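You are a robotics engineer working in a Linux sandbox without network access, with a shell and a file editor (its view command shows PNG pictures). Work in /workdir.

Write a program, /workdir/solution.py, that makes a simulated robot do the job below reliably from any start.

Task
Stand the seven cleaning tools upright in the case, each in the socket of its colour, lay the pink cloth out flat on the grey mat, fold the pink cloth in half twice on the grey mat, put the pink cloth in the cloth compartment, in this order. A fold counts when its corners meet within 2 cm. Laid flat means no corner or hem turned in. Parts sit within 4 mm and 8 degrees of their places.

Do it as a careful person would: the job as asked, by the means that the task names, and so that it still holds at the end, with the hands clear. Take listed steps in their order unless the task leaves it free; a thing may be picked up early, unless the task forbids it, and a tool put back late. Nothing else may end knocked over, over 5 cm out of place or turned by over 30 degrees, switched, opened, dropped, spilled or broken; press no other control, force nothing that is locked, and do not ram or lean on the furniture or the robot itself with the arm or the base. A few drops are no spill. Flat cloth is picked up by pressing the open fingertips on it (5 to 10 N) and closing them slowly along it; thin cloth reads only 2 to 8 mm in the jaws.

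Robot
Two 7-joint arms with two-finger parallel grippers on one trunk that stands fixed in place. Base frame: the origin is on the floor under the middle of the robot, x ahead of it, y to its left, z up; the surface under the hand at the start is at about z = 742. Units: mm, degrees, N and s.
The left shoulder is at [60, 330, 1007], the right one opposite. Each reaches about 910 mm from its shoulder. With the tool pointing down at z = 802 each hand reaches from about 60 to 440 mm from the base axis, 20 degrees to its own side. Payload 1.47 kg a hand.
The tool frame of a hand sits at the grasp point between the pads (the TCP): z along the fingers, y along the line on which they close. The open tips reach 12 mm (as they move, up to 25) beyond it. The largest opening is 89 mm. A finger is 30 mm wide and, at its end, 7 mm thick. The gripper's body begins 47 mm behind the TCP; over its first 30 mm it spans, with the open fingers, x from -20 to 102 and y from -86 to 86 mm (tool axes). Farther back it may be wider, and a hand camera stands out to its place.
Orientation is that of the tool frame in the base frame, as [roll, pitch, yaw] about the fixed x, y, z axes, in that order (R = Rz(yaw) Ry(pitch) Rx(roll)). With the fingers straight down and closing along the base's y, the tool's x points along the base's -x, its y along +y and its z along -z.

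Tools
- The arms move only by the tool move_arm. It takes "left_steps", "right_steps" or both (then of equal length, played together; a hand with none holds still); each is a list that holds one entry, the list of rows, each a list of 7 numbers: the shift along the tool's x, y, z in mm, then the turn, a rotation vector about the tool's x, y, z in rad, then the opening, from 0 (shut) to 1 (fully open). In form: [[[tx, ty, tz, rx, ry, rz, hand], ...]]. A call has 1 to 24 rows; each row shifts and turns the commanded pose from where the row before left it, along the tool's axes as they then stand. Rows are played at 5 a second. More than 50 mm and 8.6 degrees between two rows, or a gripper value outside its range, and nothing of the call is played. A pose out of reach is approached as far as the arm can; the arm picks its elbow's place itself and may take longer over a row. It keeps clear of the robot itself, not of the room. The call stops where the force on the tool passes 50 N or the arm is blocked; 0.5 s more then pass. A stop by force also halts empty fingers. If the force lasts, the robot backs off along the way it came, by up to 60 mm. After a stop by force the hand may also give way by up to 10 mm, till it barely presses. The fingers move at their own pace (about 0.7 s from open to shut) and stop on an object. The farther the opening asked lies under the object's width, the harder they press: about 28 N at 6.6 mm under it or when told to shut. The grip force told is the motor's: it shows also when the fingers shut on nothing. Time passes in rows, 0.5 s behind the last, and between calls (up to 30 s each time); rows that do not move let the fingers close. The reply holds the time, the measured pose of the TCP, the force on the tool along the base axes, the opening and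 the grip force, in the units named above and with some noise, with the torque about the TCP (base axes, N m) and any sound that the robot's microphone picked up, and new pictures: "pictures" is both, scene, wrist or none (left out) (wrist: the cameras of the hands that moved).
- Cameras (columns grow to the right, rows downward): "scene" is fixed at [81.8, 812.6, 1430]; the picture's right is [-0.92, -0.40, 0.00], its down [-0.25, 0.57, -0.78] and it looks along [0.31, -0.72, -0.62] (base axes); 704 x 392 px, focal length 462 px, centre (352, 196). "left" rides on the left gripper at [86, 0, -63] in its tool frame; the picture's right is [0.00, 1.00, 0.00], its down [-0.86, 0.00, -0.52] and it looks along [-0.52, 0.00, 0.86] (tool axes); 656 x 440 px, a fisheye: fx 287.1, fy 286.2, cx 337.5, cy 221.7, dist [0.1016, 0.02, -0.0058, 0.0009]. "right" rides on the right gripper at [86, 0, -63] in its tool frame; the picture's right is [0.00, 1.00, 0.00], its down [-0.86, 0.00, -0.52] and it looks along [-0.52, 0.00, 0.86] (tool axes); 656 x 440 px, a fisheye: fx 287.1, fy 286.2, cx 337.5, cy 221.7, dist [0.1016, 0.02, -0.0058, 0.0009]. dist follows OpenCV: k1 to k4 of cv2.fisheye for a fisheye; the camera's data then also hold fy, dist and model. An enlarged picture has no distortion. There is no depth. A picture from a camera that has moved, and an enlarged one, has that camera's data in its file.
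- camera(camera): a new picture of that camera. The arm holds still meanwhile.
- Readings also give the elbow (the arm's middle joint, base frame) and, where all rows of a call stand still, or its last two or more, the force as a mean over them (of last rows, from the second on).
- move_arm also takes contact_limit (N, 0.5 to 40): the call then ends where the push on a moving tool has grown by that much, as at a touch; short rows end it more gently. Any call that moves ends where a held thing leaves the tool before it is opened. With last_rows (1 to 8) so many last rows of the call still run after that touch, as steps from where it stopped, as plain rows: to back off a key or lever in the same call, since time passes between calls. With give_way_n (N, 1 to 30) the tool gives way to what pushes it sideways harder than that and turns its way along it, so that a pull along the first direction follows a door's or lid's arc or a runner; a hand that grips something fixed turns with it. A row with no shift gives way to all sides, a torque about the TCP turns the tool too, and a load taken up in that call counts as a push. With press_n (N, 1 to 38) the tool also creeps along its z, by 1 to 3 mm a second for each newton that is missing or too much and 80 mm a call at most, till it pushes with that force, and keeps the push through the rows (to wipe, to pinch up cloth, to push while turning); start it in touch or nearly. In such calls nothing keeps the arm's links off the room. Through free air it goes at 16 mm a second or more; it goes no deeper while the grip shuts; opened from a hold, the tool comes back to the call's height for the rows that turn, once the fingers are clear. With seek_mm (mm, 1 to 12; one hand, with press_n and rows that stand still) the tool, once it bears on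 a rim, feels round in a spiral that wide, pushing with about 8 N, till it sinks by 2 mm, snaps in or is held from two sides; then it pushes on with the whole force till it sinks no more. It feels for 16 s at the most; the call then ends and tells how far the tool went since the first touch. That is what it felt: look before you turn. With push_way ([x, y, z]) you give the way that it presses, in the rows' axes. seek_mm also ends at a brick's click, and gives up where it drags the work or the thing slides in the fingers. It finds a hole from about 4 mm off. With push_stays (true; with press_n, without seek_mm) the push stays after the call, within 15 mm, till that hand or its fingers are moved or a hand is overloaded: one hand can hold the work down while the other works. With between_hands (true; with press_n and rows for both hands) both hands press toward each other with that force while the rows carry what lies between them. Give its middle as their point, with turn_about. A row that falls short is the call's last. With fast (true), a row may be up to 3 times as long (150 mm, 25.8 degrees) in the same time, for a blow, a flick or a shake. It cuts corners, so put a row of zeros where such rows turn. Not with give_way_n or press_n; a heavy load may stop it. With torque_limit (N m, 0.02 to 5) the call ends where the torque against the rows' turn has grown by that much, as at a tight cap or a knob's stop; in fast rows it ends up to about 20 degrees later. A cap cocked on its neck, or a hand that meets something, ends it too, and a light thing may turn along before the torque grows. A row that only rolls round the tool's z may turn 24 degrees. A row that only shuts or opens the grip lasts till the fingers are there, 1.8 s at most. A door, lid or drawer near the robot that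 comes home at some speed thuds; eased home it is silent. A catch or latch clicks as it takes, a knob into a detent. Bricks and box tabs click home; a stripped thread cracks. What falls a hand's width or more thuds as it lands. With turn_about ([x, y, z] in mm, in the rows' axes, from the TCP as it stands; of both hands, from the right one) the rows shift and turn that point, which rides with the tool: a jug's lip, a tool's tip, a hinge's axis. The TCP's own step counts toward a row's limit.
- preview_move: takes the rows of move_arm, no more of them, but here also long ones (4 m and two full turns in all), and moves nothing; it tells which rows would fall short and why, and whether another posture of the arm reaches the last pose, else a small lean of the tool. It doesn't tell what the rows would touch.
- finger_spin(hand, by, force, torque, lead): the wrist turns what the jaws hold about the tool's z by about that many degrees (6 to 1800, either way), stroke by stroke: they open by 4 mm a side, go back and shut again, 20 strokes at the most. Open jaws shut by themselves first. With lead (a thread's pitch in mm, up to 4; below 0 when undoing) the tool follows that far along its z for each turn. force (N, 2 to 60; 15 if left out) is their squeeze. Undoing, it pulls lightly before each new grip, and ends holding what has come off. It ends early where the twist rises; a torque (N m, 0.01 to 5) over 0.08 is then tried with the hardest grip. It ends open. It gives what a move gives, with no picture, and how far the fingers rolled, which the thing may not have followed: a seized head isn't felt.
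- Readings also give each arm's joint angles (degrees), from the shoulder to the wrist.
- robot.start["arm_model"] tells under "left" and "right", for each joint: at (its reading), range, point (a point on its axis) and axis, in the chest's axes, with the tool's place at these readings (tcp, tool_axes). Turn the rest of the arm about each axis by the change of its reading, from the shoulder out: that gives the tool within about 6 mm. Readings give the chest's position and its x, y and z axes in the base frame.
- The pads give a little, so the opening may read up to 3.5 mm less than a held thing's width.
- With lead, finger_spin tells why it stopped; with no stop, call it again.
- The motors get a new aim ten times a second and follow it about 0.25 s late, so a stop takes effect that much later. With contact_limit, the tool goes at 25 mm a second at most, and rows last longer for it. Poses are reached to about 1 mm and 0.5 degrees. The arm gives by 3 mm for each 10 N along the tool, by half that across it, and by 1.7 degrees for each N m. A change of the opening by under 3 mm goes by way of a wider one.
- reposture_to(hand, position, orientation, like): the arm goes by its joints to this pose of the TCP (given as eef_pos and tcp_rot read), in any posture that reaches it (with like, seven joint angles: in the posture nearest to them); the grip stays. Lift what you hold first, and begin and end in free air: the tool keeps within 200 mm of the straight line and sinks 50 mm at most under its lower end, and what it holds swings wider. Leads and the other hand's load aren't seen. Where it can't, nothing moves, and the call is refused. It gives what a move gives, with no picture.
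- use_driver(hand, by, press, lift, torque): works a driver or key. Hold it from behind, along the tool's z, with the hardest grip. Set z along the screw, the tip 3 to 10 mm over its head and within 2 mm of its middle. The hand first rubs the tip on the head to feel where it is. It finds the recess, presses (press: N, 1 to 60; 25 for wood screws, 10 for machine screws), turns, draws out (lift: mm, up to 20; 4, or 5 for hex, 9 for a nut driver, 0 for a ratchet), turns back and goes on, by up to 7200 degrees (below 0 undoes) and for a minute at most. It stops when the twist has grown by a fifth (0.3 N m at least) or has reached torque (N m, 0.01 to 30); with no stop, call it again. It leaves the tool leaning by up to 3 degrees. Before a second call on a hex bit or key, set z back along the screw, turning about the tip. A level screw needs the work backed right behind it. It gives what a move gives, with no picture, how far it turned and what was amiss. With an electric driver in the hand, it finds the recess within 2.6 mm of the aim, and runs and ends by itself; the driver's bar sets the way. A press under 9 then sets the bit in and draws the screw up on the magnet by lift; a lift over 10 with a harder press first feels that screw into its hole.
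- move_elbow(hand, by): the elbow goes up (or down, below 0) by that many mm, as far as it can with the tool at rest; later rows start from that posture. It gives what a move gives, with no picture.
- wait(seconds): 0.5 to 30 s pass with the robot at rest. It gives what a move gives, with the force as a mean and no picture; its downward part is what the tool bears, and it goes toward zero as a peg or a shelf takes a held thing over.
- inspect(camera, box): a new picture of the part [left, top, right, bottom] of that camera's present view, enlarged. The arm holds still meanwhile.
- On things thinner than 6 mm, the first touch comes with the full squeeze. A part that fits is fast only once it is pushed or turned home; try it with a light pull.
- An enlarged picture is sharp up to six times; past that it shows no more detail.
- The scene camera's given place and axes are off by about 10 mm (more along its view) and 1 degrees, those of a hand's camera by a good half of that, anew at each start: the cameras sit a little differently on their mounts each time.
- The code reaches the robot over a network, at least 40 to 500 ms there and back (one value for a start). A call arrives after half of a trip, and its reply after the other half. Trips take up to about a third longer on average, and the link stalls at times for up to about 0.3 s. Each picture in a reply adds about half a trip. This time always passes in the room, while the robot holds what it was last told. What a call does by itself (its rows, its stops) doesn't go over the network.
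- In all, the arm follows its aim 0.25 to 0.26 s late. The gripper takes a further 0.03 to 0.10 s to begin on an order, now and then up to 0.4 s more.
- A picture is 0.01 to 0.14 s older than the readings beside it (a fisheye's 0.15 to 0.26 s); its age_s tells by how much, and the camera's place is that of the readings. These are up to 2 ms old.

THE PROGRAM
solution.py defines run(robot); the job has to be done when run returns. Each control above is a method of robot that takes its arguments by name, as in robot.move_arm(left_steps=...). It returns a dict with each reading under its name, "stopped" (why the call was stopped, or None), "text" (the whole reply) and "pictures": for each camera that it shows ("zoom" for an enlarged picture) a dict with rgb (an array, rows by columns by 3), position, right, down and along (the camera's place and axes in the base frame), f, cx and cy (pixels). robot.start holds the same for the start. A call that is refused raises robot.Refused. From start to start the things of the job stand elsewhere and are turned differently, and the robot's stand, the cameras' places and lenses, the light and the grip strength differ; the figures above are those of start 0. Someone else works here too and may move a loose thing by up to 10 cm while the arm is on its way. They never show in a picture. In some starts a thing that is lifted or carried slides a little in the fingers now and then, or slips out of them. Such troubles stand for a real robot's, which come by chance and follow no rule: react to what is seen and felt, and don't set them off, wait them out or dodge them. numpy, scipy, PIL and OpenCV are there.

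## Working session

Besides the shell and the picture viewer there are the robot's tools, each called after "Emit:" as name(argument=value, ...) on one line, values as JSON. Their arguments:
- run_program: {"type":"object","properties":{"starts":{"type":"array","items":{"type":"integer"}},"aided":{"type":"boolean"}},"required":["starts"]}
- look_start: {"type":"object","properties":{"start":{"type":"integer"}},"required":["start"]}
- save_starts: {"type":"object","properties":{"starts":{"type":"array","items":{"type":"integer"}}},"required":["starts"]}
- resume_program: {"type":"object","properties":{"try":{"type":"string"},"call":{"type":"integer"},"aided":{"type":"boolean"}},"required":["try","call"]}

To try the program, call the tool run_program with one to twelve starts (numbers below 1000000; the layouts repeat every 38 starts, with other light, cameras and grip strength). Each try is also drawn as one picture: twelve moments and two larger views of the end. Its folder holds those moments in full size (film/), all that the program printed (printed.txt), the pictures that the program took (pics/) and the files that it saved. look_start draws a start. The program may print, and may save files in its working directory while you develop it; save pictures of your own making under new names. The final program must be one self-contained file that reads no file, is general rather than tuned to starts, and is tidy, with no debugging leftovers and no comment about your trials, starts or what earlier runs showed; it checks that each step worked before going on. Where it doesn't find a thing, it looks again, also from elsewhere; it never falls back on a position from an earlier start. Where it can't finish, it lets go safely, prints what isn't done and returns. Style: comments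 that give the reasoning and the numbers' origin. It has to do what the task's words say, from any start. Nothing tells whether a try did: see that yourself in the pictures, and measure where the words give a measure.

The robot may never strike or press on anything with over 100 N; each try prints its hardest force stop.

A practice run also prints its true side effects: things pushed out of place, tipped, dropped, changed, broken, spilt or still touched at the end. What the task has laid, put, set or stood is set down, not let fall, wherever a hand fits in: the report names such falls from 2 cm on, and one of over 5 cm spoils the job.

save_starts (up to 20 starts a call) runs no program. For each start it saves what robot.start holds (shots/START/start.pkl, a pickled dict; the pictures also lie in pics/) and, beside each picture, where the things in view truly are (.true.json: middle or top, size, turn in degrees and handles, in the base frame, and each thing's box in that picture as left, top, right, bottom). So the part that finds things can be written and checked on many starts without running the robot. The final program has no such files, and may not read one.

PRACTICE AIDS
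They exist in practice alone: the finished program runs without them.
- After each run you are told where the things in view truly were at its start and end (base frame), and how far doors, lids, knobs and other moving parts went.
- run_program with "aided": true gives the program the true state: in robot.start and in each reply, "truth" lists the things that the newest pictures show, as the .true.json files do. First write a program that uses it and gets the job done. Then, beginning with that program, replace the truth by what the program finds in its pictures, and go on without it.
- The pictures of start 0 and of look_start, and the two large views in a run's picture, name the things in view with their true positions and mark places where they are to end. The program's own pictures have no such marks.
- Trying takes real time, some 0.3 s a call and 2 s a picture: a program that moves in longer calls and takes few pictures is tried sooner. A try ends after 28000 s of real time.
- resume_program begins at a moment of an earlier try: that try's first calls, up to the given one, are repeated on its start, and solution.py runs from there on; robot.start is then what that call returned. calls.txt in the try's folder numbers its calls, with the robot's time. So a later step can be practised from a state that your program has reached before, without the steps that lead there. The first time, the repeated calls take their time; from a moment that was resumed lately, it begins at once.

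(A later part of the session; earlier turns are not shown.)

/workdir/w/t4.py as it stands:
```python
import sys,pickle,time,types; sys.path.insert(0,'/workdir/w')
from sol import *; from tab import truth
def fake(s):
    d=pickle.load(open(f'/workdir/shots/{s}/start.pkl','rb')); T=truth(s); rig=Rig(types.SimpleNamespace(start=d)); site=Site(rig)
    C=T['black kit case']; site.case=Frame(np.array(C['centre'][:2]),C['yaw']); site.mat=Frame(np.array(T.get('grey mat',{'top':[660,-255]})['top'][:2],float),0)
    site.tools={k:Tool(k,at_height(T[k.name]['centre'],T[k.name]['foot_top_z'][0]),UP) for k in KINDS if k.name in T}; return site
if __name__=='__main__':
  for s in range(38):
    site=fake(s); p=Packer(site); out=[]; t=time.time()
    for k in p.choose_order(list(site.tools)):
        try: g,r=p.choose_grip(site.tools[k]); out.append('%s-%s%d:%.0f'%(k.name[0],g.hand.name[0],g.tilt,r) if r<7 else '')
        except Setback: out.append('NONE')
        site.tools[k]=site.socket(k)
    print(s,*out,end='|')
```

```bash
cd /workdir; cat src/55_handling.py src/50_clothsee.py
```

```text
# ------------------------------------------------------------------------------------------
# Pinching cloth up, carrying it and laying it down
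# ------------------------------------------------------------------------------------------
PINCH_GAP = 45.0    # from a narrower start, the pleat is too low to be held
FOLD_GAP = 58.0     # a taller pleat comes more evenly from both sides
HOVER = 55.0
PRESS, DRAW, TOUCH = 8.0, 5.0, 3.0      # N, to pinch the cloth, to slide it and to feel the ground
THINNEST = 0.7      # the fingers read under 0.3 mm on nothing and over 1 mm on cloth


def together(poses, rise=0.0, **options):
    """One leg of a move for several hands; a hand whose pose is None stays where it is."""
    return {hand: hand.to(pose and pose + rise * UP, **options)[hand] for hand, pose in poses.items()}


def within_reach(poses):
    """These poses, each leaning as much more or less as its arm needs."""
    return {hand: hand.raised(pose, 0) for hand, pose in poses.items()}


def shortfall(poses):
    """By how many degrees in all the hands would miss the leans of these poses."""
    return sum(length(pose.lean - poses[hand].lean) for hand, pose in within_reach(poses).items())


def arm_clearance(poses, gap):
    """The room between the two hands and arms (55 mm in radius, elbows up) at these poses."""
    shapes = []
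    for hand, pose in poses.items():
        back = pose.to_local(hand.shoulder)
        wrist = pose.to_base(at_height(WRIST_ASIDE * unit(back[:2]), -WRIST_BACK))
        span, out = length(wrist - hand.shoulder), unit(wrist - hand.shoulder)
        along = (UPPER_ARM ** 2 - FOREARM ** 2 + span ** 2) / (2 * span)
        elbow = hand.shoulder + along * out + np.sqrt(max(UPPER_ARM ** 2 - along ** 2, 0)) * unit(UP - out[2] * out)
        links = np.r_[np.linspace(pose.to_base(-WRIST_BACK * UP), wrist, 4), np.linspace(wrist, elbow, 14)]
        shapes.append([(pose.to_base(hand_points(hand, gap)[::3]), 0), (links, 55)])
    return min((cKDTree(a).query(b)[0].min() - radius_a - radius_b for arms in itertools.combinations(shapes, 2)
                for (a, radius_a), (b, radius_b) in itertools.product(*arms)), default=np.inf)


def crowding(poses, gap=0.0):
    """A cost: 0 where the arms have ample room between them, and infinite where they have none."""
    room = arm_clearance(poses, gap)
    return max(40 - room, 0) / 10 if room > 15 else np.inf


def pleat_poses(edge, tilts):
    """(cost, pose) for the ways to pinch a pleat into an edge, closing along it. Tilted inward,
    the fingers stand on their outer corners, just within the edge; otherwise on the inner ones."""
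    for (rank, tilt), side in itertools.product(enumerate(tilts), (1, -1)):
        corner, inside = (-15, 6) if tilt > 0 else (15, 26 + tilt / 3)
        yield rank, Pose.putting(np.array([side * corner, 0, finger_reach(PINCH_GAP)]),
                                 at_height(edge.to_base((inside, 0)), MAT_Z),
                                 edge.turn + 90 - 90 * side, tilt * toward(edge.turn))


@dataclass(frozen=True)
class Hold:
    """The hands' poses on the cloth, with a frame between them whose x points to where the
    cloth is to trail from them, and the share of a path's lean that there is room for."""
    frame: Frame
    poses: dict
    leaning: float = 1.0

    def moved(self, frame):
        """The same hold in another frame, which it gets to by the shorter turn."""
        frame = Frame(frame.middle, wrap(frame.turn, self.frame.turn))
        return Hold(frame, {hand: pose.moved_with(self.frame, frame) for hand, pose in self.poses.items()}, self.leaning)

    def ideal(self, frame, back=0.0, height=0.0, lean=0.0):
        """The poses when the hold is back short of another frame and that much higher, with
        the fingers leaning toward the trailing cloth."""
        poses, turning = {}, swing(self.leaning * lean * toward(frame.turn)).as_matrix()
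        for hand, pose in self.moved(frame).poses.items():
            tip, axes = pose.to_base(TIP) + at_height(back * toward(frame.turn), height), turning @ pose.axes
            poses[hand] = Pose.with_axes(tip - axes @ TIP, axes, pose.yaw)
            # One hand alone can turn the other way round instead.
            if len(self.poses) > 1 and abs(pose.yaw - hand.heading(tip)) > WRIST_TURN:
                raise Setback(f"the {hand.name} wrist can't turn that far")
        return poses

    def at(self, *station, **more):
        return within_reach(self.ideal(*station, **more))

    @property
    def present(self):
        """Where the frame of a one-handed hold has been taken to by now."""
        (hand, pose), = self.poses.items()
        start, now = (Frame(each.to_base(TIP)[:2], each.yaw) for each in (pose, hand.pose))
        return Frame(now.to_base(start.to_local(self.frame.middle)), self.frame.turn + now.turn - start.turn)

    @property
    def width(self):
        return length(np.subtract(*(pose.to_base(TIP)[:2] for pose in self.poses.values())))

    def widened(self, by):
        """The same hold with each hand that much further from the middle."""
        middle = np.mean([pose.to_base(TIP) for pose in self.poses.values()], axis=0)
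        return replace(self, poses={hand: pose + by * unit(at_height(pose.to_base(TIP) - middle, 0))
                                    for hand, pose in self.poses.items()})


class Handler:
    """The motions that all work on the cloth is made of."""

    def __init__(self, site):
        self.site, self.rig = site, site.rig

    # -------------------------------------------------------------------------- planning
    def fits(self, poses, gap=0.0):
        """Whether each hand, taken alone, has both reach and room at its pose."""
        return all(hand.reaches(pose) and abs(wrap(pose.yaw - hand.heading(pose.tcp))) <= WRIST_TURN - 14
                   and self.site.clearance((pose + 6 * UP).to_base(hand_points(hand, gap))) >= 5
                   for hand, pose in poses.items())

    def pinches(self, options, gap=FOLD_GAP):
        """(cost, poses) for the combinations of each hand's options that there is room for."""
        usable = [[(cost, hand, Pose(pose.tcp, wrap(pose.yaw, hand.heading(pose.tcp)), pose.lean)) for cost, pose in choices
                   if self.holding(hand) or self.site.on_table(pose.to_base(TIP), 15) and hand.reaches(pose + 50 * UP)
                   and self.fits({hand: pose}, gap)][:6]
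                  for hand, choices in options.items()]
        for combination in itertools.product(*usable):
            poses = {hand: pose for _, hand, pose in combination}
            cost = sum(cost + (wrap(pose.yaw - hand.heading(pose.tcp)) / 170) ** 4 for cost, hand, pose in combination)
            cost += crowding(poses, gap)
            hovering = {hand: pose + (0 if self.holding(hand) else HOVER) * UP for hand, pose in poses.items()}
            if cost < np.inf and arm_clearance(hovering, gap) >= 5:
                yield cost, poses

    def place(self, turn, shape, stations, shift=(0, 0)):
        """The cost and the best frame with that turn for laying down a shape: on the mat, still
        well within it after a shift, and with each hand's stations in its easy reach. All of
        these are given in that frame."""
        mat, turned = self.site.mat, Frame(np.zeros(2), turn)
        middles = level_grid(mat.middle, 190, 0, 5).reshape(-1, 1, 3)[..., :2]
        laid, shifted = (mat.to_local(middles + turned.to_base(points)) for points in (shape, np.add(shape, shift)))
        cost = ((np.maximum(np.abs(laid) + 15 - MAT_SIZE / 2, 0) / 4) ** 2
                + (np.maximum(np.abs(shifted) + 35 - MAT_SIZE / 2, 0) / 25) ** 2).sum(axis=(1, 2))
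        cost += length(shifted.mean(axis=1)) / 300
        for hand, points in stations.items():
            distance = length(middles + turned.to_base(points) - hand.shoulder[:2])
            cost += ((np.maximum(distance - 660, 0) / 50) ** 2 + (np.maximum(310 - distance, 0) / 25) ** 2).sum(axis=1)
        return cost.min(), Frame(middles[np.argmin(cost), 0], turn)

    def choose(self, plans, path, purpose):
        """Hold and goal of the best (cost, hold, goal), counting the room along the path too."""
        least, best = np.inf, None
        plans = [(cost + 4 * (1 - leaning), replace(hold, leaning=leaning), goal)
                 for cost, hold, goal in plans for leaning in (1, 0.6, 0.2)]
        for cost, hold, goal in sorted(plans, key=lambda plan: plan[0]):
            if cost >= least:
                break
            with suppress(Setback):
                stations = [hold.at(goal, *station) for station in (path[0], *path[-2:])]
                cost += max(map(crowding, stations)) if all(map(self.fits, stations)) else np.inf
                if cost < least:
                    least, best = cost, (hold, goal)
        if best is None:
            raise NoRoom(f"there is no room to {purpose}")
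        return best

    # -------------------------------------------------------------------------- moving
    def holding(self, hand):
        return hand.asked_gap < 1 and hand.gap > THINNEST

    def check_hold(self, hands):
        if not all(self.holding(hand) for hand in hands):
            raise Slipped("the cloth is not between the fingers")

    def hover(self, hold, outline, gap=PINCH_GAP):
        """Brings the open hands over their places and makes sure that the cloth is still there."""
        hands = [hand for hand in self.rig.hands if hand in hold.poses and not self.holding(hand)]
        for hand in self.rig.hands:
            if hand not in hold.poses and not self.holding(hand):
                self.rig.rest(hand)
        # The hand that is over the mat goes first, and each comes in from its own side.
        for hand in sorted(hands, key=lambda hand: length(hand.tip[:2] - outline.middle)):
            self.site.travel(hand, hold.widened(15).at(hold.frame, height=HOVER + 15)[hand], gap)
        self.rig.settle()
        if len(hands) == len(hold.poses) and not outline.still_in(hands[-1].look()):
            raise Setback("the cloth is no longer where it was")
        return {hand: hold.poses[hand] for hand in hands}

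    def press(self, poses, force):
        self.rig.move(together(poses, 30, stride=20), together(poses, 15, stride=15))
        self.rig.move(together(poses, 5, stride=10))
        self.rig.move(together(dict.fromkeys(poses), rows=8), press_n=force)

    def pinch(self, poses):
        """Presses, closes the fingers slowly and lifts a little."""
        rig = self.rig
        self.press(poses, PRESS)
        for _ in range(6):
            # Cloth that buckles away between the closing fingers is reported as lost.
            with suppress(Slipped):
                rig.move(together(dict.fromkeys(poses), gap=0, rows=10), together(dict.fromkeys(poses), rows=2), press_n=PRESS)
                break
            for hand in poses:
                hand.asked_gap = hand.gap
        closed = {hand: hand.pose for hand in poses}
        rig.move(together(closed, 10, stride=5), together(closed, 30, stride=15))
        self.check_hold(poses)

    def hoist(self, hold, goal, back, height, over):
        """Lifts the cloth till it hangs, moving over it by that much so as not to drag it, and
        takes it to where laying it down begins."""
        start, end = hold.frame.to_base((over, 0)), goal.to_base((back, 0))
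        frames = [Frame(start + share * (end - start), hold.frame.turn + share * (goal.turn - hold.frame.turn))
                  for share in np.linspace(0, 1, 6 if len(hold.poses) > 1 else 2)]
        self.rig.move(together(hold.at(hold.frame, over / 2, height / 2), stride=25),
                      *(together(hold.at(frame, 0, height), stride=25) for frame in frames))
        self.check_hold(hold.poses)

    def stretch(self, hold, goal, back, height):
        """Moves the hands apart till the cloth between them is taut, and eases it a little."""
        if not self.rig.move(together(hold.widened(45).at(goal, back, height), stride=4), contact_limit=2):
            raise Slipped("the cloth did not come taut")
        taut = Hold(goal, {hand: hand.pose for hand in hold.poses})
        if taut.width < 2 / 3 * hold.width:
            raise Slipped("the hands hold the cloth too close together")
        hold = hold.widened((taut.width - hold.width - 4) / 2)
        self.rig.move(together(hold.at(goal, back, height)))
        return hold

    def lay(self, hold, goal, path):
        """Lets the cloth come to rest, then draws it down along the path."""
        rig = self.rig
        rig.move(together(hold.at(goal, *path[0]), stride=25), together(dict.fromkeys(hold.poses), rows=3))
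        rig.move(*(together(hold.at(goal, *station), stride=np.clip(before[1] / 8, 10, 25))
                   for before, station in zip(path, path[1:])))
        self.check_hold(hold.poses)

    def release(self, hands):
        """Opens the fingers a little and rises. Leaning fingers first draw out sideways, or the
        lower one would lift the cloth again."""
        poses, drawn = {hand: hand.pose + 6 * UP for hand in hands}, {}
        for hand, pose in poses.items():
            across = unit(at_height(pose.axes[:, 1], 0))
            drawn[hand] = hand.raised(pose + -75 * (pose.axes[:, 2] @ across) * across, 4)
        self.rig.move(together(poses, gap=20, rows=3), together(drawn, stride=10))
        self.rig.move(together({hand: hand.raised(pose, 80) for hand, pose in drawn.items()}, stride=25))

    def draw(self, hands, frame, ahead, apart):
        """Draws the cloth that trails from the frame along under the pressing fingers, which
        also move apart, and takes the hands off it."""
        def present():
            return Hold(frame, {hand: hand.pose for hand in hands})

        self.rig.move(together(present().widened(apart).at(frame, -ahead), stride=6), press_n=DRAW)
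        self.rig.move(together(present().at(frame, height=20), stride=10), together(present().at(frame, height=95)))


# ------------------------------------------------------------------------------------------
# Seeing the cloth
# ------------------------------------------------------------------------------------------
OUTLINE_PITCH, TIP_PITCH = 0.5, 0.25
# A pinch leaves a crease. From this far off a corner on, the cloth's weight flattens it again;
# nearer, the corner would stay turned up.
OFF_CORNER = 46.0


def pinkness(view):
    """Above 0 on the cloth. Red exceeds green there by a fifth of their sum or more, in light
    and in shade; unlike on the red and the purple tool, blue lies between the two."""
    red, green, blue = cv2.split(cv2.GaussianBlur(view.rgb, (0, 0), 0.7))
    excess = red - green
    return np.minimum.reduce([excess - 0.13 * (red + green) - 3,
                              4 * (blue - green - 0.06 * excess), 2 * (red - blue) + 0.3 * excess])


def corner_tips(view, grid):
    """Where the layers of a folded cloth end, on a fine grid whose x runs inward from their corner.
    The top layer fills the largest wedge that no edge crosses; others show where they jut out."""
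    x, y, _ = np.moveaxis(level_grid(np.zeros(2), 22, 0, TIP_PITCH), -1, 0)
    disc = cv2.getStructuringElement(cv2.MORPH_ELLIPSE, (int(10 / TIP_PITCH) + 1,) * 2)
    pink = cv2.medianBlur(view.resample(pinkness(view), grid), 5) > 4
    light = np.log(view.resample(view.rgb.sum(axis=2), grid) + 30)
    plain = pink
    for along, across in ((x + y, x - y), (x - y, x + y)):
        # A hem makes a sharp step of 4 % or more; the wider kernel takes out gradual shading.
        narrow, wide = (across * np.exp(-(along / 3.5) ** 2 - (across / width) ** 2) / width ** 3 for width in (0.85, 2))
        plain = plain & (np.abs(cv2.filter2D(light, -1, (narrow - wide) / (narrow - wide)[across > 0].sum())) < 0.04)
    wedges = cv2.filter2D(np.float32(~plain), -1, np.float32(np.abs(y) <= 0.7 * (x - 0.5))) * TIP_PITCH ** 2 < 2
    wedges[len(wedges) // 2, -1] = True
    # Cloth fills half of a disc round a point on its edge, and much less round a tip.
    solid = cv2.morphologyEx(pink.astype(np.float32), cv2.MORPH_CLOSE, disc)
    shares = cv2.filter2D(solid, -1, disc / disc.sum())
    inner = cv2.erode(np.float32(view.shows(grid)), disc, borderValue=0) * solid > 0
    tips = [np.argmin(np.argwhere(inner)[:, ::-1] @ toward(turn)) for turn in (-25, 0, 25) if inner.any()]
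    return np.r_[grid[inner][tips], grid[inner & (shares < 0.39)], [grid[peak(wedges.T)[::-1]]]]


@dataclass
class Corner:
    """A sharp, jutting point of the cloth's outline."""
    along: float            # how far round the outline it is
    at: np.ndarray
    sides: np.ndarray       # unit vectors away from the point, forward and back along the outline
    runs: np.ndarray        # how far the outline keeps about straight along each of them
    blunt: float            # how far the outline stays behind the point where the sides meet
    height: float

    @property
    def angle(self):
        return np.degrees(np.arccos(np.clip(self.sides[0] @ self.sides[1], -1, 1)))

    @property
    def promise(self):
        """From 0 to 1: how much this looks like one of the cloth's own corners, lying free.
        Those are sharp and square with straight hems, where a fold is rounded and raised."""
        return (np.exp(-((self.angle - 88) / 25) ** 2 - (self.blunt / 1.6) ** 2 - (self.height / 8) ** 2)
                * np.sqrt(np.prod(np.clip(self.runs / 45, 0, 1))))


class Outline:
    """The cloth's outline, anticlockwise, as it falls on the level z that the cloth lies on."""

    def __init__(self, points, z=MAT_Z):
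        self.points, self.z = points, z
        self.heights = np.zeros(len(points))
        self.share = cv2.contourArea(points.astype(np.float32)) / CLOTH_SIZE ** 2
        self.middle = (points.min(axis=0) + points.max(axis=0)) / 2

    @classmethod
    def seen(cls, view, middle, half, z=MAT_Z):
        """The outline of the largest pink patch within half of middle, or None."""
        pitch = max(OUTLINE_PITCH, half / 600)
        grid = level_grid(middle, half, z, pitch)
        pink = view.resample(pinkness(view), grid) > 0
        contours, _ = cv2.findContours(pink.astype(np.uint8), cv2.RETR_EXTERNAL, cv2.CHAIN_APPROX_NONE)
        contour = max(contours, key=cv2.contourArea, default=None)
        if contour is None or cv2.contourArea(contour) * pitch ** 2 < 0.05 * CLOTH_SIZE ** 2:
            return None
        if cv2.contourArea(contour, oriented=True) < 0:
            contour = contour[::-1]
        points = gaussian_filter1d(grid[contour[:, 0, 1], contour[:, 0, 0], :2], 1.0, axis=0, mode="wrap")
        way = np.r_[0, np.cumsum(length(np.diff(points, axis=0)))]
        even = np.arange(0, way[-1], OUTLINE_PITCH)
        return cls(np.stack([np.interp(even, way, column) for column in points.T], axis=1), z)

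    def grown(self, margin):
        """The outline's points, that much further out, on its level."""
        forward = unit(np.roll(self.points, -6, axis=0) - np.roll(self.points, 6, axis=0))
        return at_height(self.points + margin * forward[:, ::-1] * [1, -1], self.z)

    def measure_heights(self, view, others):
        """Each point of the outline lies somewhere on its ray in the view that it came from:
        no lower than where that ray first runs over pink in all the other views."""
        levels = np.arange(0.0, 41.0, 2.0)
        feet = self.grown(-1.5)
        rays = (view.position - feet) / (view.position[2] - self.z)
        points = feet + levels[:, None, None] * rays
        pink = np.all([(other.sample(pinkness(other), points) > 0) | ~other.shows(points) for other in others], axis=0)
        pink[-1] = True
        self.heights = levels[np.argmax(pink, axis=0)]

    def still_in(self, view):
        """Whether all the pink in a later view can belong to a cloth within this outline."""
        grid = level_grid(self.middle, 260, self.z, 4.0)
        pink = grid[view.resample(pinkness(view), grid) > 0]
        polygon = self.points[::8].astype(np.float32)
        # A heap is up to 60 mm high, so each ray is followed that far up.
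        rays = (view.position - pink) / (view.position[2] - self.z)
        within = [any(cv2.pointPolygonTest(polygon, tuple((foot + height * ray)[:2]), True) > -8
                      for height in (0, 20, 40, 60)) for foot, ray in zip(pink[::7], rays[::7])]
        return len(within) > 10 and np.mean(within) > 0.93

    def _indices(self, along, start, stop):
        steps = (along + np.arange(start, stop, np.sign(stop - start) * OUTLINE_PITCH)) / OUTLINE_PITCH
        return np.rint(steps).astype(int) % len(self.points)

    def _stretch(self, along, start, stop):
        """The outline from start to stop mm beyond a point on it (negative: before it)."""
        return self.points[self._indices(along, start, stop)]

    def corners_at(self, scale):
        """The outline's corners, best first, each judged by the stretch from a half to twice
        that far off on either side."""
        reach = int(scale / OUTLINE_PITCH)
        chords = (np.roll(self.points, -reach, axis=0) - self.points) @ [1, 1j]
        bend = np.degrees(np.angle(chords * np.roll(chords, reach).conj()))
        corners = []
        for index in np.flatnonzero((bend > 35) & (bend == maximum_filter1d(bend, 2 * reach, mode="wrap"))):
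            along, anchors, sides, runs = index * OUTLINE_PITCH, [], [], []
            for way in (1, -1):
                far = self._stretch(along, way * scale / 2, way * 330)
                first, _, last = thirds = far[:reach // 2 * 3].reshape(3, -1, 2).mean(axis=1)
                # A hem may curve gently; it has ended where it has swerved by 30 degrees.
                swerved = unit(far[reach:] - far[:-reach]) @ unit(last - first) < np.cos(np.radians(30))
                anchors.append(thirds.mean(axis=0))
                sides.append(unit(last - first))
                runs.append(scale + OUTLINE_PITCH * np.argmax(np.r_[swerved, True]))
            meet = anchors[0] + sides[0] * np.linalg.lstsq(np.c_[sides[0], -sides[1]], anchors[1] - anchors[0], rcond=None)[0][0]
            corners.append(Corner(along, self.points[index], np.array(sides), np.array(runs),
                                  length(self._stretch(along, -0.8 * scale, 0.8 * scale) - meet).min(),
                                  np.percentile(self.heights[self._indices(along, -14, 14)], 70)))
        return sorted(corners, key=lambda corner: -corner.promise)

    @cached_property
    def corners(self):
        return self.corners_at(5)

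    @cached_property
    def broad_corners(self):
        """Those that are about square as a whole, whatever has become of their tips."""
        return [corner for corner in self.corners_at(24) if 50 < corner.angle < 125]

    def edge(self, along):
        """The frame at a point of the outline whose x points inward, and how unfit the edge is
        there to be pinched: 0 where it is straight and on the ground, 1 where that is doubtful."""
        piece = self._stretch(along, -22, 22)
        frame = Frame(piece[22:-22].mean(axis=0), bearing(piece[-1] - piece[0]) + 90)
        return frame, np.ptp(frame.to_local(piece)[:, 0]) / 10 + self.heights[self._indices(along, -22, 22)].mean() / 12

    def off_corners(self, edge):
        return all(length(corner.at - edge.middle) > OFF_CORNER - 8 for corner in self.corners if corner.promise > 0.4)

    def hems(self):
        """Each pair of corners that a whole, fairly straight hem could join, in the outline's order."""
        for first, second in itertools.permutations(self.corners, 2):
            way = (second.along - first.along) % (len(self.points) * OUTLINE_PITCH)
            chord = length(second.at - first.at)
            if chord > CLOTH_SIZE - 25 and way < min(chord + 15, CLOTH_SIZE + 25):
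                yield first, second

    @cached_property
    def quad(self):
        """The four corners, anticlockwise, in which lines along the sides of a flat or folded
        cloth meet."""
        box = cv2.boxPoints(cv2.minAreaRect(self.points.astype(np.float32)))
        quad = box[np.argsort([bearing(point - box.mean(axis=0)) for point in box])].astype(float)
        for _ in range(2):
            normals, distances = [], []
            for start, end in zip(quad, np.roll(quad, -1, axis=0)):
                side = Frame((start + end) / 2, bearing(end - start))
                along, inward = side.to_local(self.points).T
                near = (np.abs(along) < 0.4 * length(end - start)) & (inward < side.to_local(self.middle)[1] / 2)
                slope, offset = np.polyfit(along[near], inward[near], 1) if near.sum() > 20 else (0, 0)
                normals.append(toward(side.turn + np.degrees(np.arctan(slope)) + 90))
                distances.append(normals[-1] @ side.to_base((0, offset)))
            quad = np.array([np.linalg.solve([normals[k - 1], normals[k]], [distances[k - 1], distances[k]])
                             for k in range(4)])
        return quad

    @property
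    def sides(self):
        """The lengths of the quad's sides; side k runs from its corner k to the next."""
        return length(np.roll(self.quad, -1, axis=0) - self.quad)

    @property
    def missing(self):
        """How far the cloth stays behind each corner of the quad."""
        return cKDTree(self.points).query(self.quad)[0]

    def mid_side(self, k):
        """The frame on the outline half way along a side of the quad, its x pointing across.
        What a hem lacks in length has gone into ridges, which show as kinks in the outline."""
        middles = (self.quad + np.roll(self.quad, -1, axis=0)) / 2
        frame = Frame(middles[k % 4], bearing(middles[(k + 2) % 4] - middles[k % 4]))
        inward, along = frame.to_local(self.points).T
        start, end = along[inward < 25].min(), along[inward < 25].max()
        stations = np.linspace(start + 20, end - 20, 35)
        edge = np.array([inward[np.abs(along - station) < 1].min() for station in stations])
        kinks = np.abs(np.diff(edge) - np.median(np.diff(edge))) ** 3 + 0.01
        lacking = np.clip(CLOTH_SIZE + 5 - (end - start), 0, 16) * (end - start > 1.5 * HALF)
        shift = lacking / 2 * np.average(np.repeat([-1, 1], 17), weights=kinks)
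        return Frame(frame.to_base((edge[13:22].mean(), stations[17] + shift)), frame.turn)

    def side_before(self, turn):
        """The side of the quad from which the cloth extends with about that bearing."""
        return int(np.argmin((self.quad + np.roll(self.quad, -1, axis=0)) @ toward(turn)))
```

```bash
cd /workdir; cat w/t27.py; echo ------; cat w/t12.py; echo -----; cat w/hooks.py; echo ----; cat w/dev.py
```

```text
from t8 import *
import sol, os
from multiprocessing import Pool
def go(a):
    s,rot,force=a
    site=dry(s); f=Folder(site); out=[]; rig=site.rig
    sol.log=lambda *a: a[0] in('anchor',) and out.append('%s %s'%(a[1][0],a[2]))
    sol.Outline.still_in=lambda *a: True; sol.Hand.look=sol.Hand.look_closely=lambda *a: None
    G=[]; lay=f.lay; W=[0]
    def lay2(h,g,p):
        G.append(g); out.append('%s t%d @%s sf%s'%({STRIP_PATH:'STRIP',TRIANGLE_PATH:'TRI',SHEET_PATH:'SHEET'}[p],g.turn,np.round(g.middle-site.mat.middle).astype(int),[int(shortfall(h.ideal(g,*x))) for x in (p[0],p[-1])])); lay(h,g,p)
    f.lay=lay2
    fh=f.first_hold
    def fh2(o):
        if force:
            P=f.pinches; f.pinches=lambda opt,*a: P(opt,*a) if list(opt)[0].side==force[0] else []
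            E=o.edge; o.edge=lambda al:(E(al)[0],E(al)[1]+5*(min(abs(wrap(al-c.along-force[1]*OFF_CORNER,0,len(o.points)/2)) for c in o.corners)>1))
        r=fh(o); W[0]=r[1]
        if force: del f.pinches
        return r
    f.first_hold=fh2
    def far(hand,strip):
        o=poly(strip.to_base([(100,-70),(220,-65),(285,0),(220,65),(100,70)]))
        c=max(o.corners,key=lambda c:length(c.at-strip.middle)); return o,[o.edge(c.along+w*OFF_CORNER)[0] for w in (1,-1)]
    def apex(hand,way):
        g=G[-1]; o=poly(g.to_base([(0,-190),(190,0),(0,190)])); c=max(o.corners,key=lambda c:g.to_local(c.at)[0])
        rig.rest(hand); return o,[o.edge(c.along+w*OFF_CORNER)[0] for w in (way,)]
    f.far_edges=far; f.apex_edges=apex
    try: f.open_up(poly(Frame(site.mat.middle,rot).to_base(rectangle(-70,70,70))))
    except Setback as e: out.append('SETBACK %s'%e)
    return ' '.join([str(s),str(rot)]+out).replace('  ',' ').replace('[ ','[')
with Pool(6) as p:
    for l in p.map(go,[(int(s),r,fo) for s in sys.argv[1:] for fo in ((1,1),(1,-1),(-1,1),(-1,-1)) for r in (0,45)]): print(l)
------
from t8 import *
import sol
def go(s,off):
    site=dry(s); site.tools={k:site.socket(k) for k in KINDS}; f=Folder(site); out=[]; rig=site.rig
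    sol.log=lambda *a: a[0]=='flip' or out.append(' '.join('%.1f'%v if isinstance(v,float) else str(np.round(v).astype(int)) if isinstance(v,(list,np.ndarray)) else str(v) for v in a))
    sol.Outline.still_in=sol.Site.check_case=lambda *a: True; sol.Hand.look=sol.Hand.look_closely=lambda *a: None
    G=[]; lay=f.lay
    def lay2(h,g,p): G.append(g); lay(h,g,p)
    f.lay=lay2; t=time.time(); fp=f.flip_poses; F=[]
    def fp2(*a): F.append(fp(*a)); return F[-1]
    f.flip_poses=fp2
    try:
        f.fold_once(poly(site.mat.to_base(off+rectangle(-HALF,HALF,HALF)))); rig.rest(rig.left); rig.rest(rig.right)
        P=G[-1].to_base(rectangle(-24,112,HALF)); f.fold_again(poly(P)); out.append(str([int(shortfall(i)) for i in F[-1]]))
        P[:,1]=np.maximum(P[:,1],P[:,1].mean()); rig.rest(rig.right); f.stow(poly(P))
    except Setback as e: out.append('SETBACK %s'%e)
    print(s,site.mat.middle,' '.join(out).replace('  ',' ').replace('[ ','['),'sim %d cpu %d'%(rig.robot.n,time.time()-t))
import os
for s in map(int,sys.argv[1:]): go(s,np.array(eval(os.environ.get("OFF","[25,0]"))))
-----
def keep(v,h,tag='p',**k):
    pickle.dump(dict(pic={k: x for k, x in v.picture.items() if k != 'rgb'}, png=cv2.imencode('.png', v.picture['rgb'])[1], position=v.position, axes=v.axes, white=v.white, tip=h.tip, yaw=h.pose.yaw, truth=ctruth(), **k), open(tag+'%04d.pkl' % _N[0], 'wb')); shot(v,tag)
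_LAST=[None]; _HOLD=[None]; _BOOK=[None]
def rel(site,name,goal,hands=None):
    if hands:
        T=np.array([h.tip for h in hands]); sceneshot(site, np.r_[T+[100,100,30],T-[100,100,-30],at_height(T+[100,100,0],742),at_height(T-[100,100,0],742)])
    else: site.rig.robot.camera(camera='scene')
    C=ctruth(); log(name,'max',max(cspread()[0],default=0),np.c_[goal.to_local(C),C[:,2]-742].round().astype(int).tolist(),'top',TRUTH['pink cloth']['top_z']-742)
_pre(Handler,'lay',lambda s,hold,g,path:path==PACKET_PATH and (_HOLD.__setitem__(0,(hold,g)),rel(s.site,'hang',hold.frame,list(hold.poses))))
_hook(Handler,'lay',lambda r,s,hold,g,path:path==FOLD_PATH and rel(s.site,'ONCE',g))
_hook(Folder,'fold_once',lambda r,s,o:rel(s.site,'FOLDED',s.site.mat))
_hook(Folder,'scoop',lambda r,s,p:(rel(s.site,'scooped %.1f'%s.rig.right.gap,s.site.mat),shot(s.rig.right.look())))
_hook(Folder,'fold_again',lambda r,s,o:rel(s.site,'FOLDED',s.site.mat))
_hook(Folder,'tuck_in',lambda r,s:log('STOWED',r,cspread(),(s.site.case.to_local(ctruth())-COMPARTMENT_AT).round().tolist()))
def tipshot(h): pass
def _limit(s,*a):
    if _SIM[0]>LIMIT: raise TimeoutError
_pre(Folder,'spread',_limit); _pre(Folder,'draw_out',_limit)
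LIMIT=9999
_hook(Folder,'pat',lambda r,s,h,fr,*a:a or rel(s.site,'PATTED',s.site.mat))
def _afar(v,rig,pts):
    if pts.ndim==2: return shot(v,'b')
    p=pts.reshape(-1,3); W=View(rig.robot.start['pictures']['scene'],np.zeros(6)); z=View(rig.enlarge('scene',W,level_grid(p.mean(0),120,742,120)),np.zeros(6))
    im=np.ascontiguousarray(z.picture['rgb'][...,::-1]); cv2.polylines(im,[z.project(pts[[0,0,-1,-1],[0,-1,-1,0]]).astype('i4')],True,(0,255,0)); cv2.imwrite('k%04d.png'%_N[0],im)
    h=min(rig.hands,key=lambda h:h.gap); log('TEST',sorted((h.pose.to_local(ctruth())-TIP).round().astype(int).tolist(),key=lambda p:-p[2]))
_hook(Rig,'look_from_afar',_afar)
def tiplog(v,h,c,z):
    try: keep(v,h,'m' if z<744 else 'n',out=c.turn+180,z=z,at=c.middle); return 'true %d'%max(cspread()[0])
    except Exception as e: return ''
----
# ---- development hooks (not part of the final program)
import builtins, time as _time, traceback, pickle, json as _json
np.set_printoptions(precision=1, suppress=True, linewidth=250)
_log = open('log.txt', 'w'); TRUTH = {}; _N = [0]; _T0 = _time.time(); _SIM=[0]
def log(*a): builtins.print('[%d %.0fs]' % (_N[0], _SIM[0]), *[round(float(v),2) if isinstance(v,(float,np.floating)) else v for v in a], file=_log, flush=True)
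def print(*a, **k): log('PRINT', *a)
class Spy:
    def __init__(s, robot):
        s._r = robot; s.Refused = robot.Refused; s.start = dict(robot.start); s._note(robot.start)
        if s.start.get('time_s') != 0.0:
            s.start = dict(s.wait(seconds=0.5)); s.start['pictures'] = {c: s.camera(camera=c)['pictures'][c] for c in ('left', 'right', 'scene')}
    def _note(s, r):
        for t in r.get('truth') or []: TRUTH[t['name']] = t
        _SIM[0] = r.get('time_s', _SIM[0])
    def __getattr__(s, name):
        def call(**kw):
            t = _time.time(); r = getattr(s._r, name)(**kw); _N[0] += 1; s._note(r)
            if name in ('move_arm', 'reposture_to', 'move_elbow'):
                hs = [h for h in ('left', 'right') if h + '_steps' in kw or kw.get('hand') == h]
                log('  .', name[-5:], len(kw.get(hs[0] + '_steps', [[]])[0]), {k: v for k, v in kw.items() if 'steps' not in k and name == 'move_arm'} or '', '%.0fr' % (_time.time() - t),
                    *['%s %s F%s%s g%.1f/%.0f J%s' % (h[0].upper(), np.array(r[h + '_eef_pos']), np.array(r[h + '_force']), ' M%s rot%s' % (np.rint(100 * np.array(r[h + '_moment']) @ Rotation.from_euler('xyz', r[h + '_tcp_rot'], degrees=True).as_matrix()).astype(int), np.degrees(np.arcsin(Rotation.from_euler('xyz', r[h + '_tcp_rot'], degrees=True).as_matrix()[2, :2]))) if 'press_n' in kw else '', r[h + '_finger_gap'], r[h + '_grasp_force'], np.round(r[h + '_joint angles']).astype(int)) for h in hs], r['text'].split('time_s')[0].strip()[:260].replace('\n', ' '), (r['stopped'] or '')[:110])
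            return r
        return call
def ctruth():
    t = TRUTH.get('pink cloth'); return np.array(t['own_corners']) if t else np.zeros((0, 3))
_seen = Outline.seen.__func__
def _draw(o):
    view, middle, half, z, n, C = o._dev; pitch = half / 250
    im = view.resample(view.rgb, level_grid(middle, half, z, pitch)); im = np.ascontiguousarray((255 * np.clip(im / 255,0,1) ** .75).astype('u1').transpose(1, 0, 2)[::-1, ::-1, ::-1])
    px = lambda p: tuple(np.rint(250 - (np.array(p)[:2] - middle[:2])[::-1] / pitch).astype(int).tolist())
    for p, h in zip(o.points[::8], o.heights[::8]):
        if h > 3: cv2.circle(im, px(p), 2, (255, 100, 0) if h < 11 else (0, 0, 255), -1)
    for i, c in enumerate(C):
        p = px(view.on_level(view.project(c), z)); cv2.circle(im, p, 7, (0, 255, 255), 1); cv2.putText(im, str(i) + ('^%d' % (c[2] - 742) if c[2] > 746 else ''), (p[0] - 20, p[1] - 9), 0, .7, (0, 255, 255), 2)
    for c in o.corners:
        if c.promise > .03: cv2.circle(im, px(c.at), 2, (0, 255, 0), -1); cv2.putText(im, '%d' % (100 * c.promise), px(c.at + 25 * pitch * c.sides.sum(0)), 0, .7, (0, 255, 0), 2)
    del o.__dict__['corners']
    for p in getattr(o, '_marks', []):
        for y in (-27, 27): cv2.line(im, px(p.to_base([-15, y, 24])), px(p.to_base([15, y, 24])), (255, 255, 255), 2)
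    cv2.imwrite('%s%04d.png' % ('o' if half > 150 else 'c', n), im)
def _seen2(cls, view, middle, half, z=MAT_Z):
    o = _seen(cls, view, middle, half, z)
    if half > 400 or o is None: return o
    o._dev = view, middle, half, z, _N[0], ctruth(); _draw(o)
    pickle.dump(dict(pic={k: v for k, v in view.picture.items() if k != 'rgb'}, png=cv2.imencode('.png', view.picture['rgb'])[1], position=view.position, axes=view.axes, middle=middle, half=half, z=z, truth=ctruth(), open=TRUTH.get('pink cloth', {}).get('lies_open')), open('o%04d.pkl' % _N[0], 'wb'))
    if half > 150: log('outline area', o.share, 'open', TRUTH.get('pink cloth', {}).get('lies_open'), 'top', TRUTH.get('pink cloth', {}).get('top_z'), 'truth', ctruth().astype(int).tolist())
    return o
Outline.seen = classmethod(_seen2)
_fit_mount = fit_mount
def fit_mount(s, c, d):
    r = _fit_mount(s, c, d); log('mount', np.round(r[0], 2).tolist(), r[1].middle, r[1].turn, 'err', np.round(r[2], 2).tolist(), [len(x[1]) for x in s]); return r
def _safe(f, *a, **k):
    try: f(*a, **k)
    except TimeoutError: raise
    except Exception as e: log('HOOKFAIL', repr(e))
def _hook(obj, name, after):
    f = getattr(obj, name) if not isinstance(obj, dict) else obj[name]
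    def g(*a, **k):
        r = f(*a, **k); _safe(after, r, *a, **k); return r
    if isinstance(obj, dict): obj[name] = g
    else: setattr(obj, name, g)
def terr(t): return None if t is None else str((t.at(t.kind.height / 2) - TRUTH[t.kind.name]["centre"]) if t.kind.name in TRUTH else t.foot) + ("" if t.upright else "LYING" + str(t.axis))
_hook(Site, 'spot_tool', lambda r, s, k, v, *a: a or log('  spot', k.name, len(v), terr(r)))
_hook(Site, 'follow_case', lambda r, s, v: log('  case', r, len(ring_middles(v, s.case)), s.case.middle, s.case.turn))
_hook(globals(), 'refit_tool', lambda r, v, t: log('  refit', t.kind.name, r and r.foot - t.foot, terr(r)))
_hook(globals(), 'refit_held', lambda r, v, t, p: log('  held', t.kind.name, r and (r.foot - t.foot) @ p.axes))
_hook(Packer, 'choose_grip', lambda g, s, t: None)

def _pre(obj, name, before):
    f = getattr(obj, name)
    def g(*a, **k): _safe(before, *a, **k); return f(*a, **k)
    setattr(obj, name, g)
_pre(Packer, 'take', lambda s, g, p: log('grip', g.kind.name, g.hand.name[0], g.tilt))
def shot(v, tag='t'): cv2.imwrite('%s%04d.png' % (tag, _N[0]), np.asarray(v.picture['rgb'])[..., ::-1])
def tipshot(hand): hand.rig.settle(); shot(hand.look_closely(hand.pose.to_base(TIP + np.array([[0, -55, -30], [30, 75, 45]]))))
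def sceneshot(site, pts):
    rig=site.rig
    if not hasattr(site,'sv'): site.sv=View(rig.robot.camera(camera='scene')['pictures']['scene'],np.zeros(6))
    p=np.clip(site.sv.project(pts),0,site.sv.size-1); shot(View(rig.robot.inspect(camera='scene',box=[int(v) for v in (*p.min(0),*p.max(0))])['pictures']['zoom'],np.zeros(6)),'s')
def _after_pinch(r, s, poses, *a, **k):
    for h in poses:
        tipshot(h); log('pinched', h.name[0], h.gap, 'corner', min((h.pose.to_local(c) - TIP for c in ctruth()), key=length, default=None))
def _mark(s, hold, o, *a):
    o._marks = list(hold.poses.values()); hasattr(o, '_dev') and _draw(o)
def cspread():
    C = ctruth(); return sorted(int(length(a - b)) for a, b in itertools.combinations(C, 2) if length(a - b) < 120), (C[:, 2] - 742).tolist()
_hook(Handler, 'pinch', _after_pinch)
_pre(Handler, 'hover', _mark)
_hook(Outline, 'measure_heights', lambda r, o, *a: hasattr(o, '_dev') and _draw(o))
_hook(Handler, 'stretch', lambda r, s, h, *a: log('taut', *[length(np.subtract(*(p.to_base(TIP) for p in x.poses.values()))) for x in (h, r)]))
def stage(site, name, hands=None, pic=False):
    rig = site.rig; hands = hands or rig.hands
    if pic:
        T = np.array([h.tip for h in hands]); sceneshot(site, np.r_[T + [120, 120, 20], T - [120, 120, -20], at_height(T + [120, 120, 0], 742), at_height(T - [120, 120, 0], 742)])
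    else: rig.robot.camera(camera='scene')
    C = ctruth(); log('STAGE', name, cspread()[0], 'top', TRUTH['pink cloth']['top_z'] - 742, *[h.name[0] + str(length(C - h.tip).astype(int)) for h in hands], (C - [0, 0, 742]).astype(int).tolist())
```

```bash
cd /workdir/w; cat t8.py; sed -i 's/return o,\[o.edge(c.along+w\*OFF_CORNER)\[0\] for w in (1,-1)\]/return o,[(o.edge(c.along+w*OFF_CORNER)[0],w) for w in (1,-1)]/' t27.py; time python3 t27.py 0 16 7 2>&1 | cut -c1-260
```

```text
# dry run of the cloth motions with a kinematic fake robot
from t4 import *
class Dry:
    def __init__(s,start): s.start=start; s.r=dict(start); s.n=0
    def move_arm(s,**k):
        for h,side in (('left',1),('right',-1)):
            for row in k.get(h+'_steps',[[]])[0][:4 if k.get('contact_limit')==2 else 99]:
                assert length(np.array(row[:3]))<50.01 and np.degrees(length(np.array(row[3:6])))<8.61,row
                R=Rotation.from_euler('xyz',s.r[h+'_tcp_rot'],degrees=True)
                s.r[h+'_eef_pos']=s.r[h+'_eef_pos']+R.apply(row[:3]); s.r[h+'_tcp_rot']=(R*Rotation.from_rotvec(row[3:6])).as_euler('xyz',degrees=True); s.r[h+'_finger_gap']=max(2.4,89*row[6]); s.r[h+'_joint angles']=EASY_POSTURE
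        s.n+=len(next(iter(k.values()))[0])*.2+.5
        s.r['stopped']='as much as was asked' if k.get('contact_limit')==2 else None; return s.r
    def __getattr__(s,n): return lambda **k: s.r
def dry(s):
    site=fake(s); site.tools={k:site.socket(k) for k in KINDS}; site.rig.robot=Dry(site.rig.robot.start)
    for h in site.rig.hands: site.rig.rest(h)
    return site
def poly(P): return Outline(np.concatenate([np.linspace(a,b,int(length(b-a)*2),endpoint=False) for a,b in zip(P,np.roll(P,-1,0))]))
if __name__=='__main__':
  for s in (0,1,11,16):
    site=dry(s); f=Folder(site); M=site.mat.to_base
    outs=iter([poly(M([(-60,-60),(60,-60),(60,60),(-60,60)])),poly(M([(-165,140),(40,-125),(140,-115),(130,-20)])),poly(M([(-140,140),(-140,-140),(140,-140),(140,140)]))])
    f.look=lambda *a: next(outs); import sol; sol.log=print; t=time.time()
    f.spread(); print(s,site.rig.robot.n,time.time()-t)
0 0 STRIP t-120 @[105 190] sf[14, 0] TRI t0 @[-60  0] sf[0, 30] SETBACK the left wrist can't turn that far
0 45 STRIP t-120 @[105 190] sf[15, 0] TRI t0 @[-60  0] sf[0, 30] SHEET t-180 @[155 25] sf[12, 0]
0 0 STRIP t-120 @[105 190] sf[14, 0] TRI t-180 @[175  5] sf[14, 0] SHEET t-5 @[-125  30] sf[0, 0]
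0 45 STRIP t-120 @[105 190] sf[15, 0] TRI t-160 @[125 -10] sf[3, 0] SHEET t0 @[-130  25] sf[0, 0]
0 0 STRIP t120 @[120 -190] sf[0, 0] TRI t140 @[70 35] sf[0, 0] SHEET t5 @[-120 -25] sf[0, 0]
0 45 STRIP t120 @[120 -190] sf[0, 0] TRI t140 @[70 35] sf[0, 0] SHEET t5 @[-120 -25] sf[0, 0]
0 0 STRIP t120 @[120 -190] sf[0, 0] TRI t0 @[-45  0] sf[0, 30] SHEET t180 @[155 -25] sf[15, 0]
0 45 STRIP t120 @[120 -190] sf[0, 0] TRI t0 @[-45  0] sf[0, 30] SHEET t180 @[155 -25] sf[15, 0]
16 0 STRIP t-140 @[115 190] sf[30, 39] TRI t20 @[-125  10] sf[48, 0] STRIP t-140 @[115 190] sf[30, 39] TRI t20 @[-125  10] sf[48, 0] STRIP t-140 @[115 190] sf[30, 39] TRI t20 @[-125  10] sf[48, 0] STRIP t-140 @[115 190] sf[30, 39] TRI t20 @[-125  10] sf[48, 0]
16 45 STRIP t-140 @[115 190] sf[30, 33] TRI t20 @[-125  10] sf[48, 0] STRIP t-140 @[115 190] sf[30, 33] TRI t20 @[-125  10] sf[48, 0] STRIP t-140 @[115 190] sf[30, 33] TRI t20 @[-125  10] sf[48, 0] STRIP t-140 @[115 190] sf[30, 33] TRI t20 @[-125  10] sf[48, 0
16 0 STRIP t-140 @[115 190] sf[30, 39] TRI t-150 @[10 20] sf[0, 9] SHEET t0 @[-155  25] sf[51, 0]
16 45 STRIP t-140 @[115 190] sf[30, 33] TRI t-150 @[10 20] sf[0, 9] SHEET t0 @[-155  25] sf[51, 0]
16 0 STRIP t60 @[-190 -155] sf[12, 0] STRIP t60 @[-180 -130] sf[11, 0] STRIP t50 @[-190 -80] sf[29, 0] STRIP t50 @[-175 -60] sf[26, 0] STRIP t50 @[-160 -35] sf[33, 0] SETBACK the cloth did not come open
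16 45 STRIP t60 @[-190 -155] sf[11, 0] STRIP t50 @[-190 -100] sf[27, 0] STRIP t50 @[-190 -80] sf[30, 0] STRIP t50 @[-175 -60] sf[27, 0] STRIP t50 @[-160 -35] sf[33, 0] SETBACK the cloth did not come open
16 0 STRIP t60 @[-190 -155] sf[11, 0] TRI t20 @[-125  15] sf[54, 0] STRIP t60 @[-190 -155] sf[11, 0] TRI t19 @[-125  15] sf[54, 0] STRIP t60 @[-190 -155] sf[11, 0] TRI t19 @[-125  15] sf[54, 0] STRIP t60 @[-190 -155] sf[11, 0] TRI t20 @[-125  15] sf[54, 0] STR
16 45 STRIP t60 @[-190 -155] sf[12, 0] TRI t19 @[-125  15] sf[54, 0] STRIP t60 @[-190 -155] sf[12, 0] TRI t20 @[-125  15] sf[54, 0] STRIP t60 @[-190 -155] sf[12, 0] TRI t20 @[-125  15] sf[54, 0] STRIP t60 @[-190 -155] sf[11, 0] TRI t19 @[-125  15] sf[54, 0] ST
7 0 STRIP t-130 @[105 190] sf[18, 0] TRI t10 @[-125  0] sf[9, 15] SHEET t-180 @[155 25] sf[0, 0]
7 45 STRIP t-130 @[105 190] sf[18, 0] TRI t10 @[-125  0] sf[9, 15] SHEET t-180 @[155 25] sf[0, 0]
7 0 STRIP t-130 @[105 190] sf[18, 0] TRI t-140 @[50 30] sf[0, 12] SHEET t0 @[-155  25] sf[6, 0]
7 45 STRIP t-130 @[105 190] sf[18, 0] TRI t-140 @[50 30] sf[0, 12] SHEET t0 @[-155  25] sf[6, 0]
7 0 STRIP t130 @[105 -140] sf[0, 0] TRI t180 @[65 0] sf[0, 11] SHEET t0 @[-155 -25] sf[12, 0]
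7 45 STRIP t130 @[105 -140] sf[0, 0] TRI t180 @[65 0] sf[0, 12] SHEET t0 @[-155 -25] sf[12, 0]
7 0 STRIP t130 @[105 -140] sf[0, 0] TRI t20 @[-110  -5] sf[15, 6] SHEET t180 @[150 -25] sf[0, 0]
7 45 STRIP t130 @[105 -140] sf[0, 0] TRI t20 @[-110  -5] sf[15, 6] SHEET t180 @[150 -25] sf[0, 0]
real	0m19.510s
user	0m36.474s
sys	0m0.758s
```

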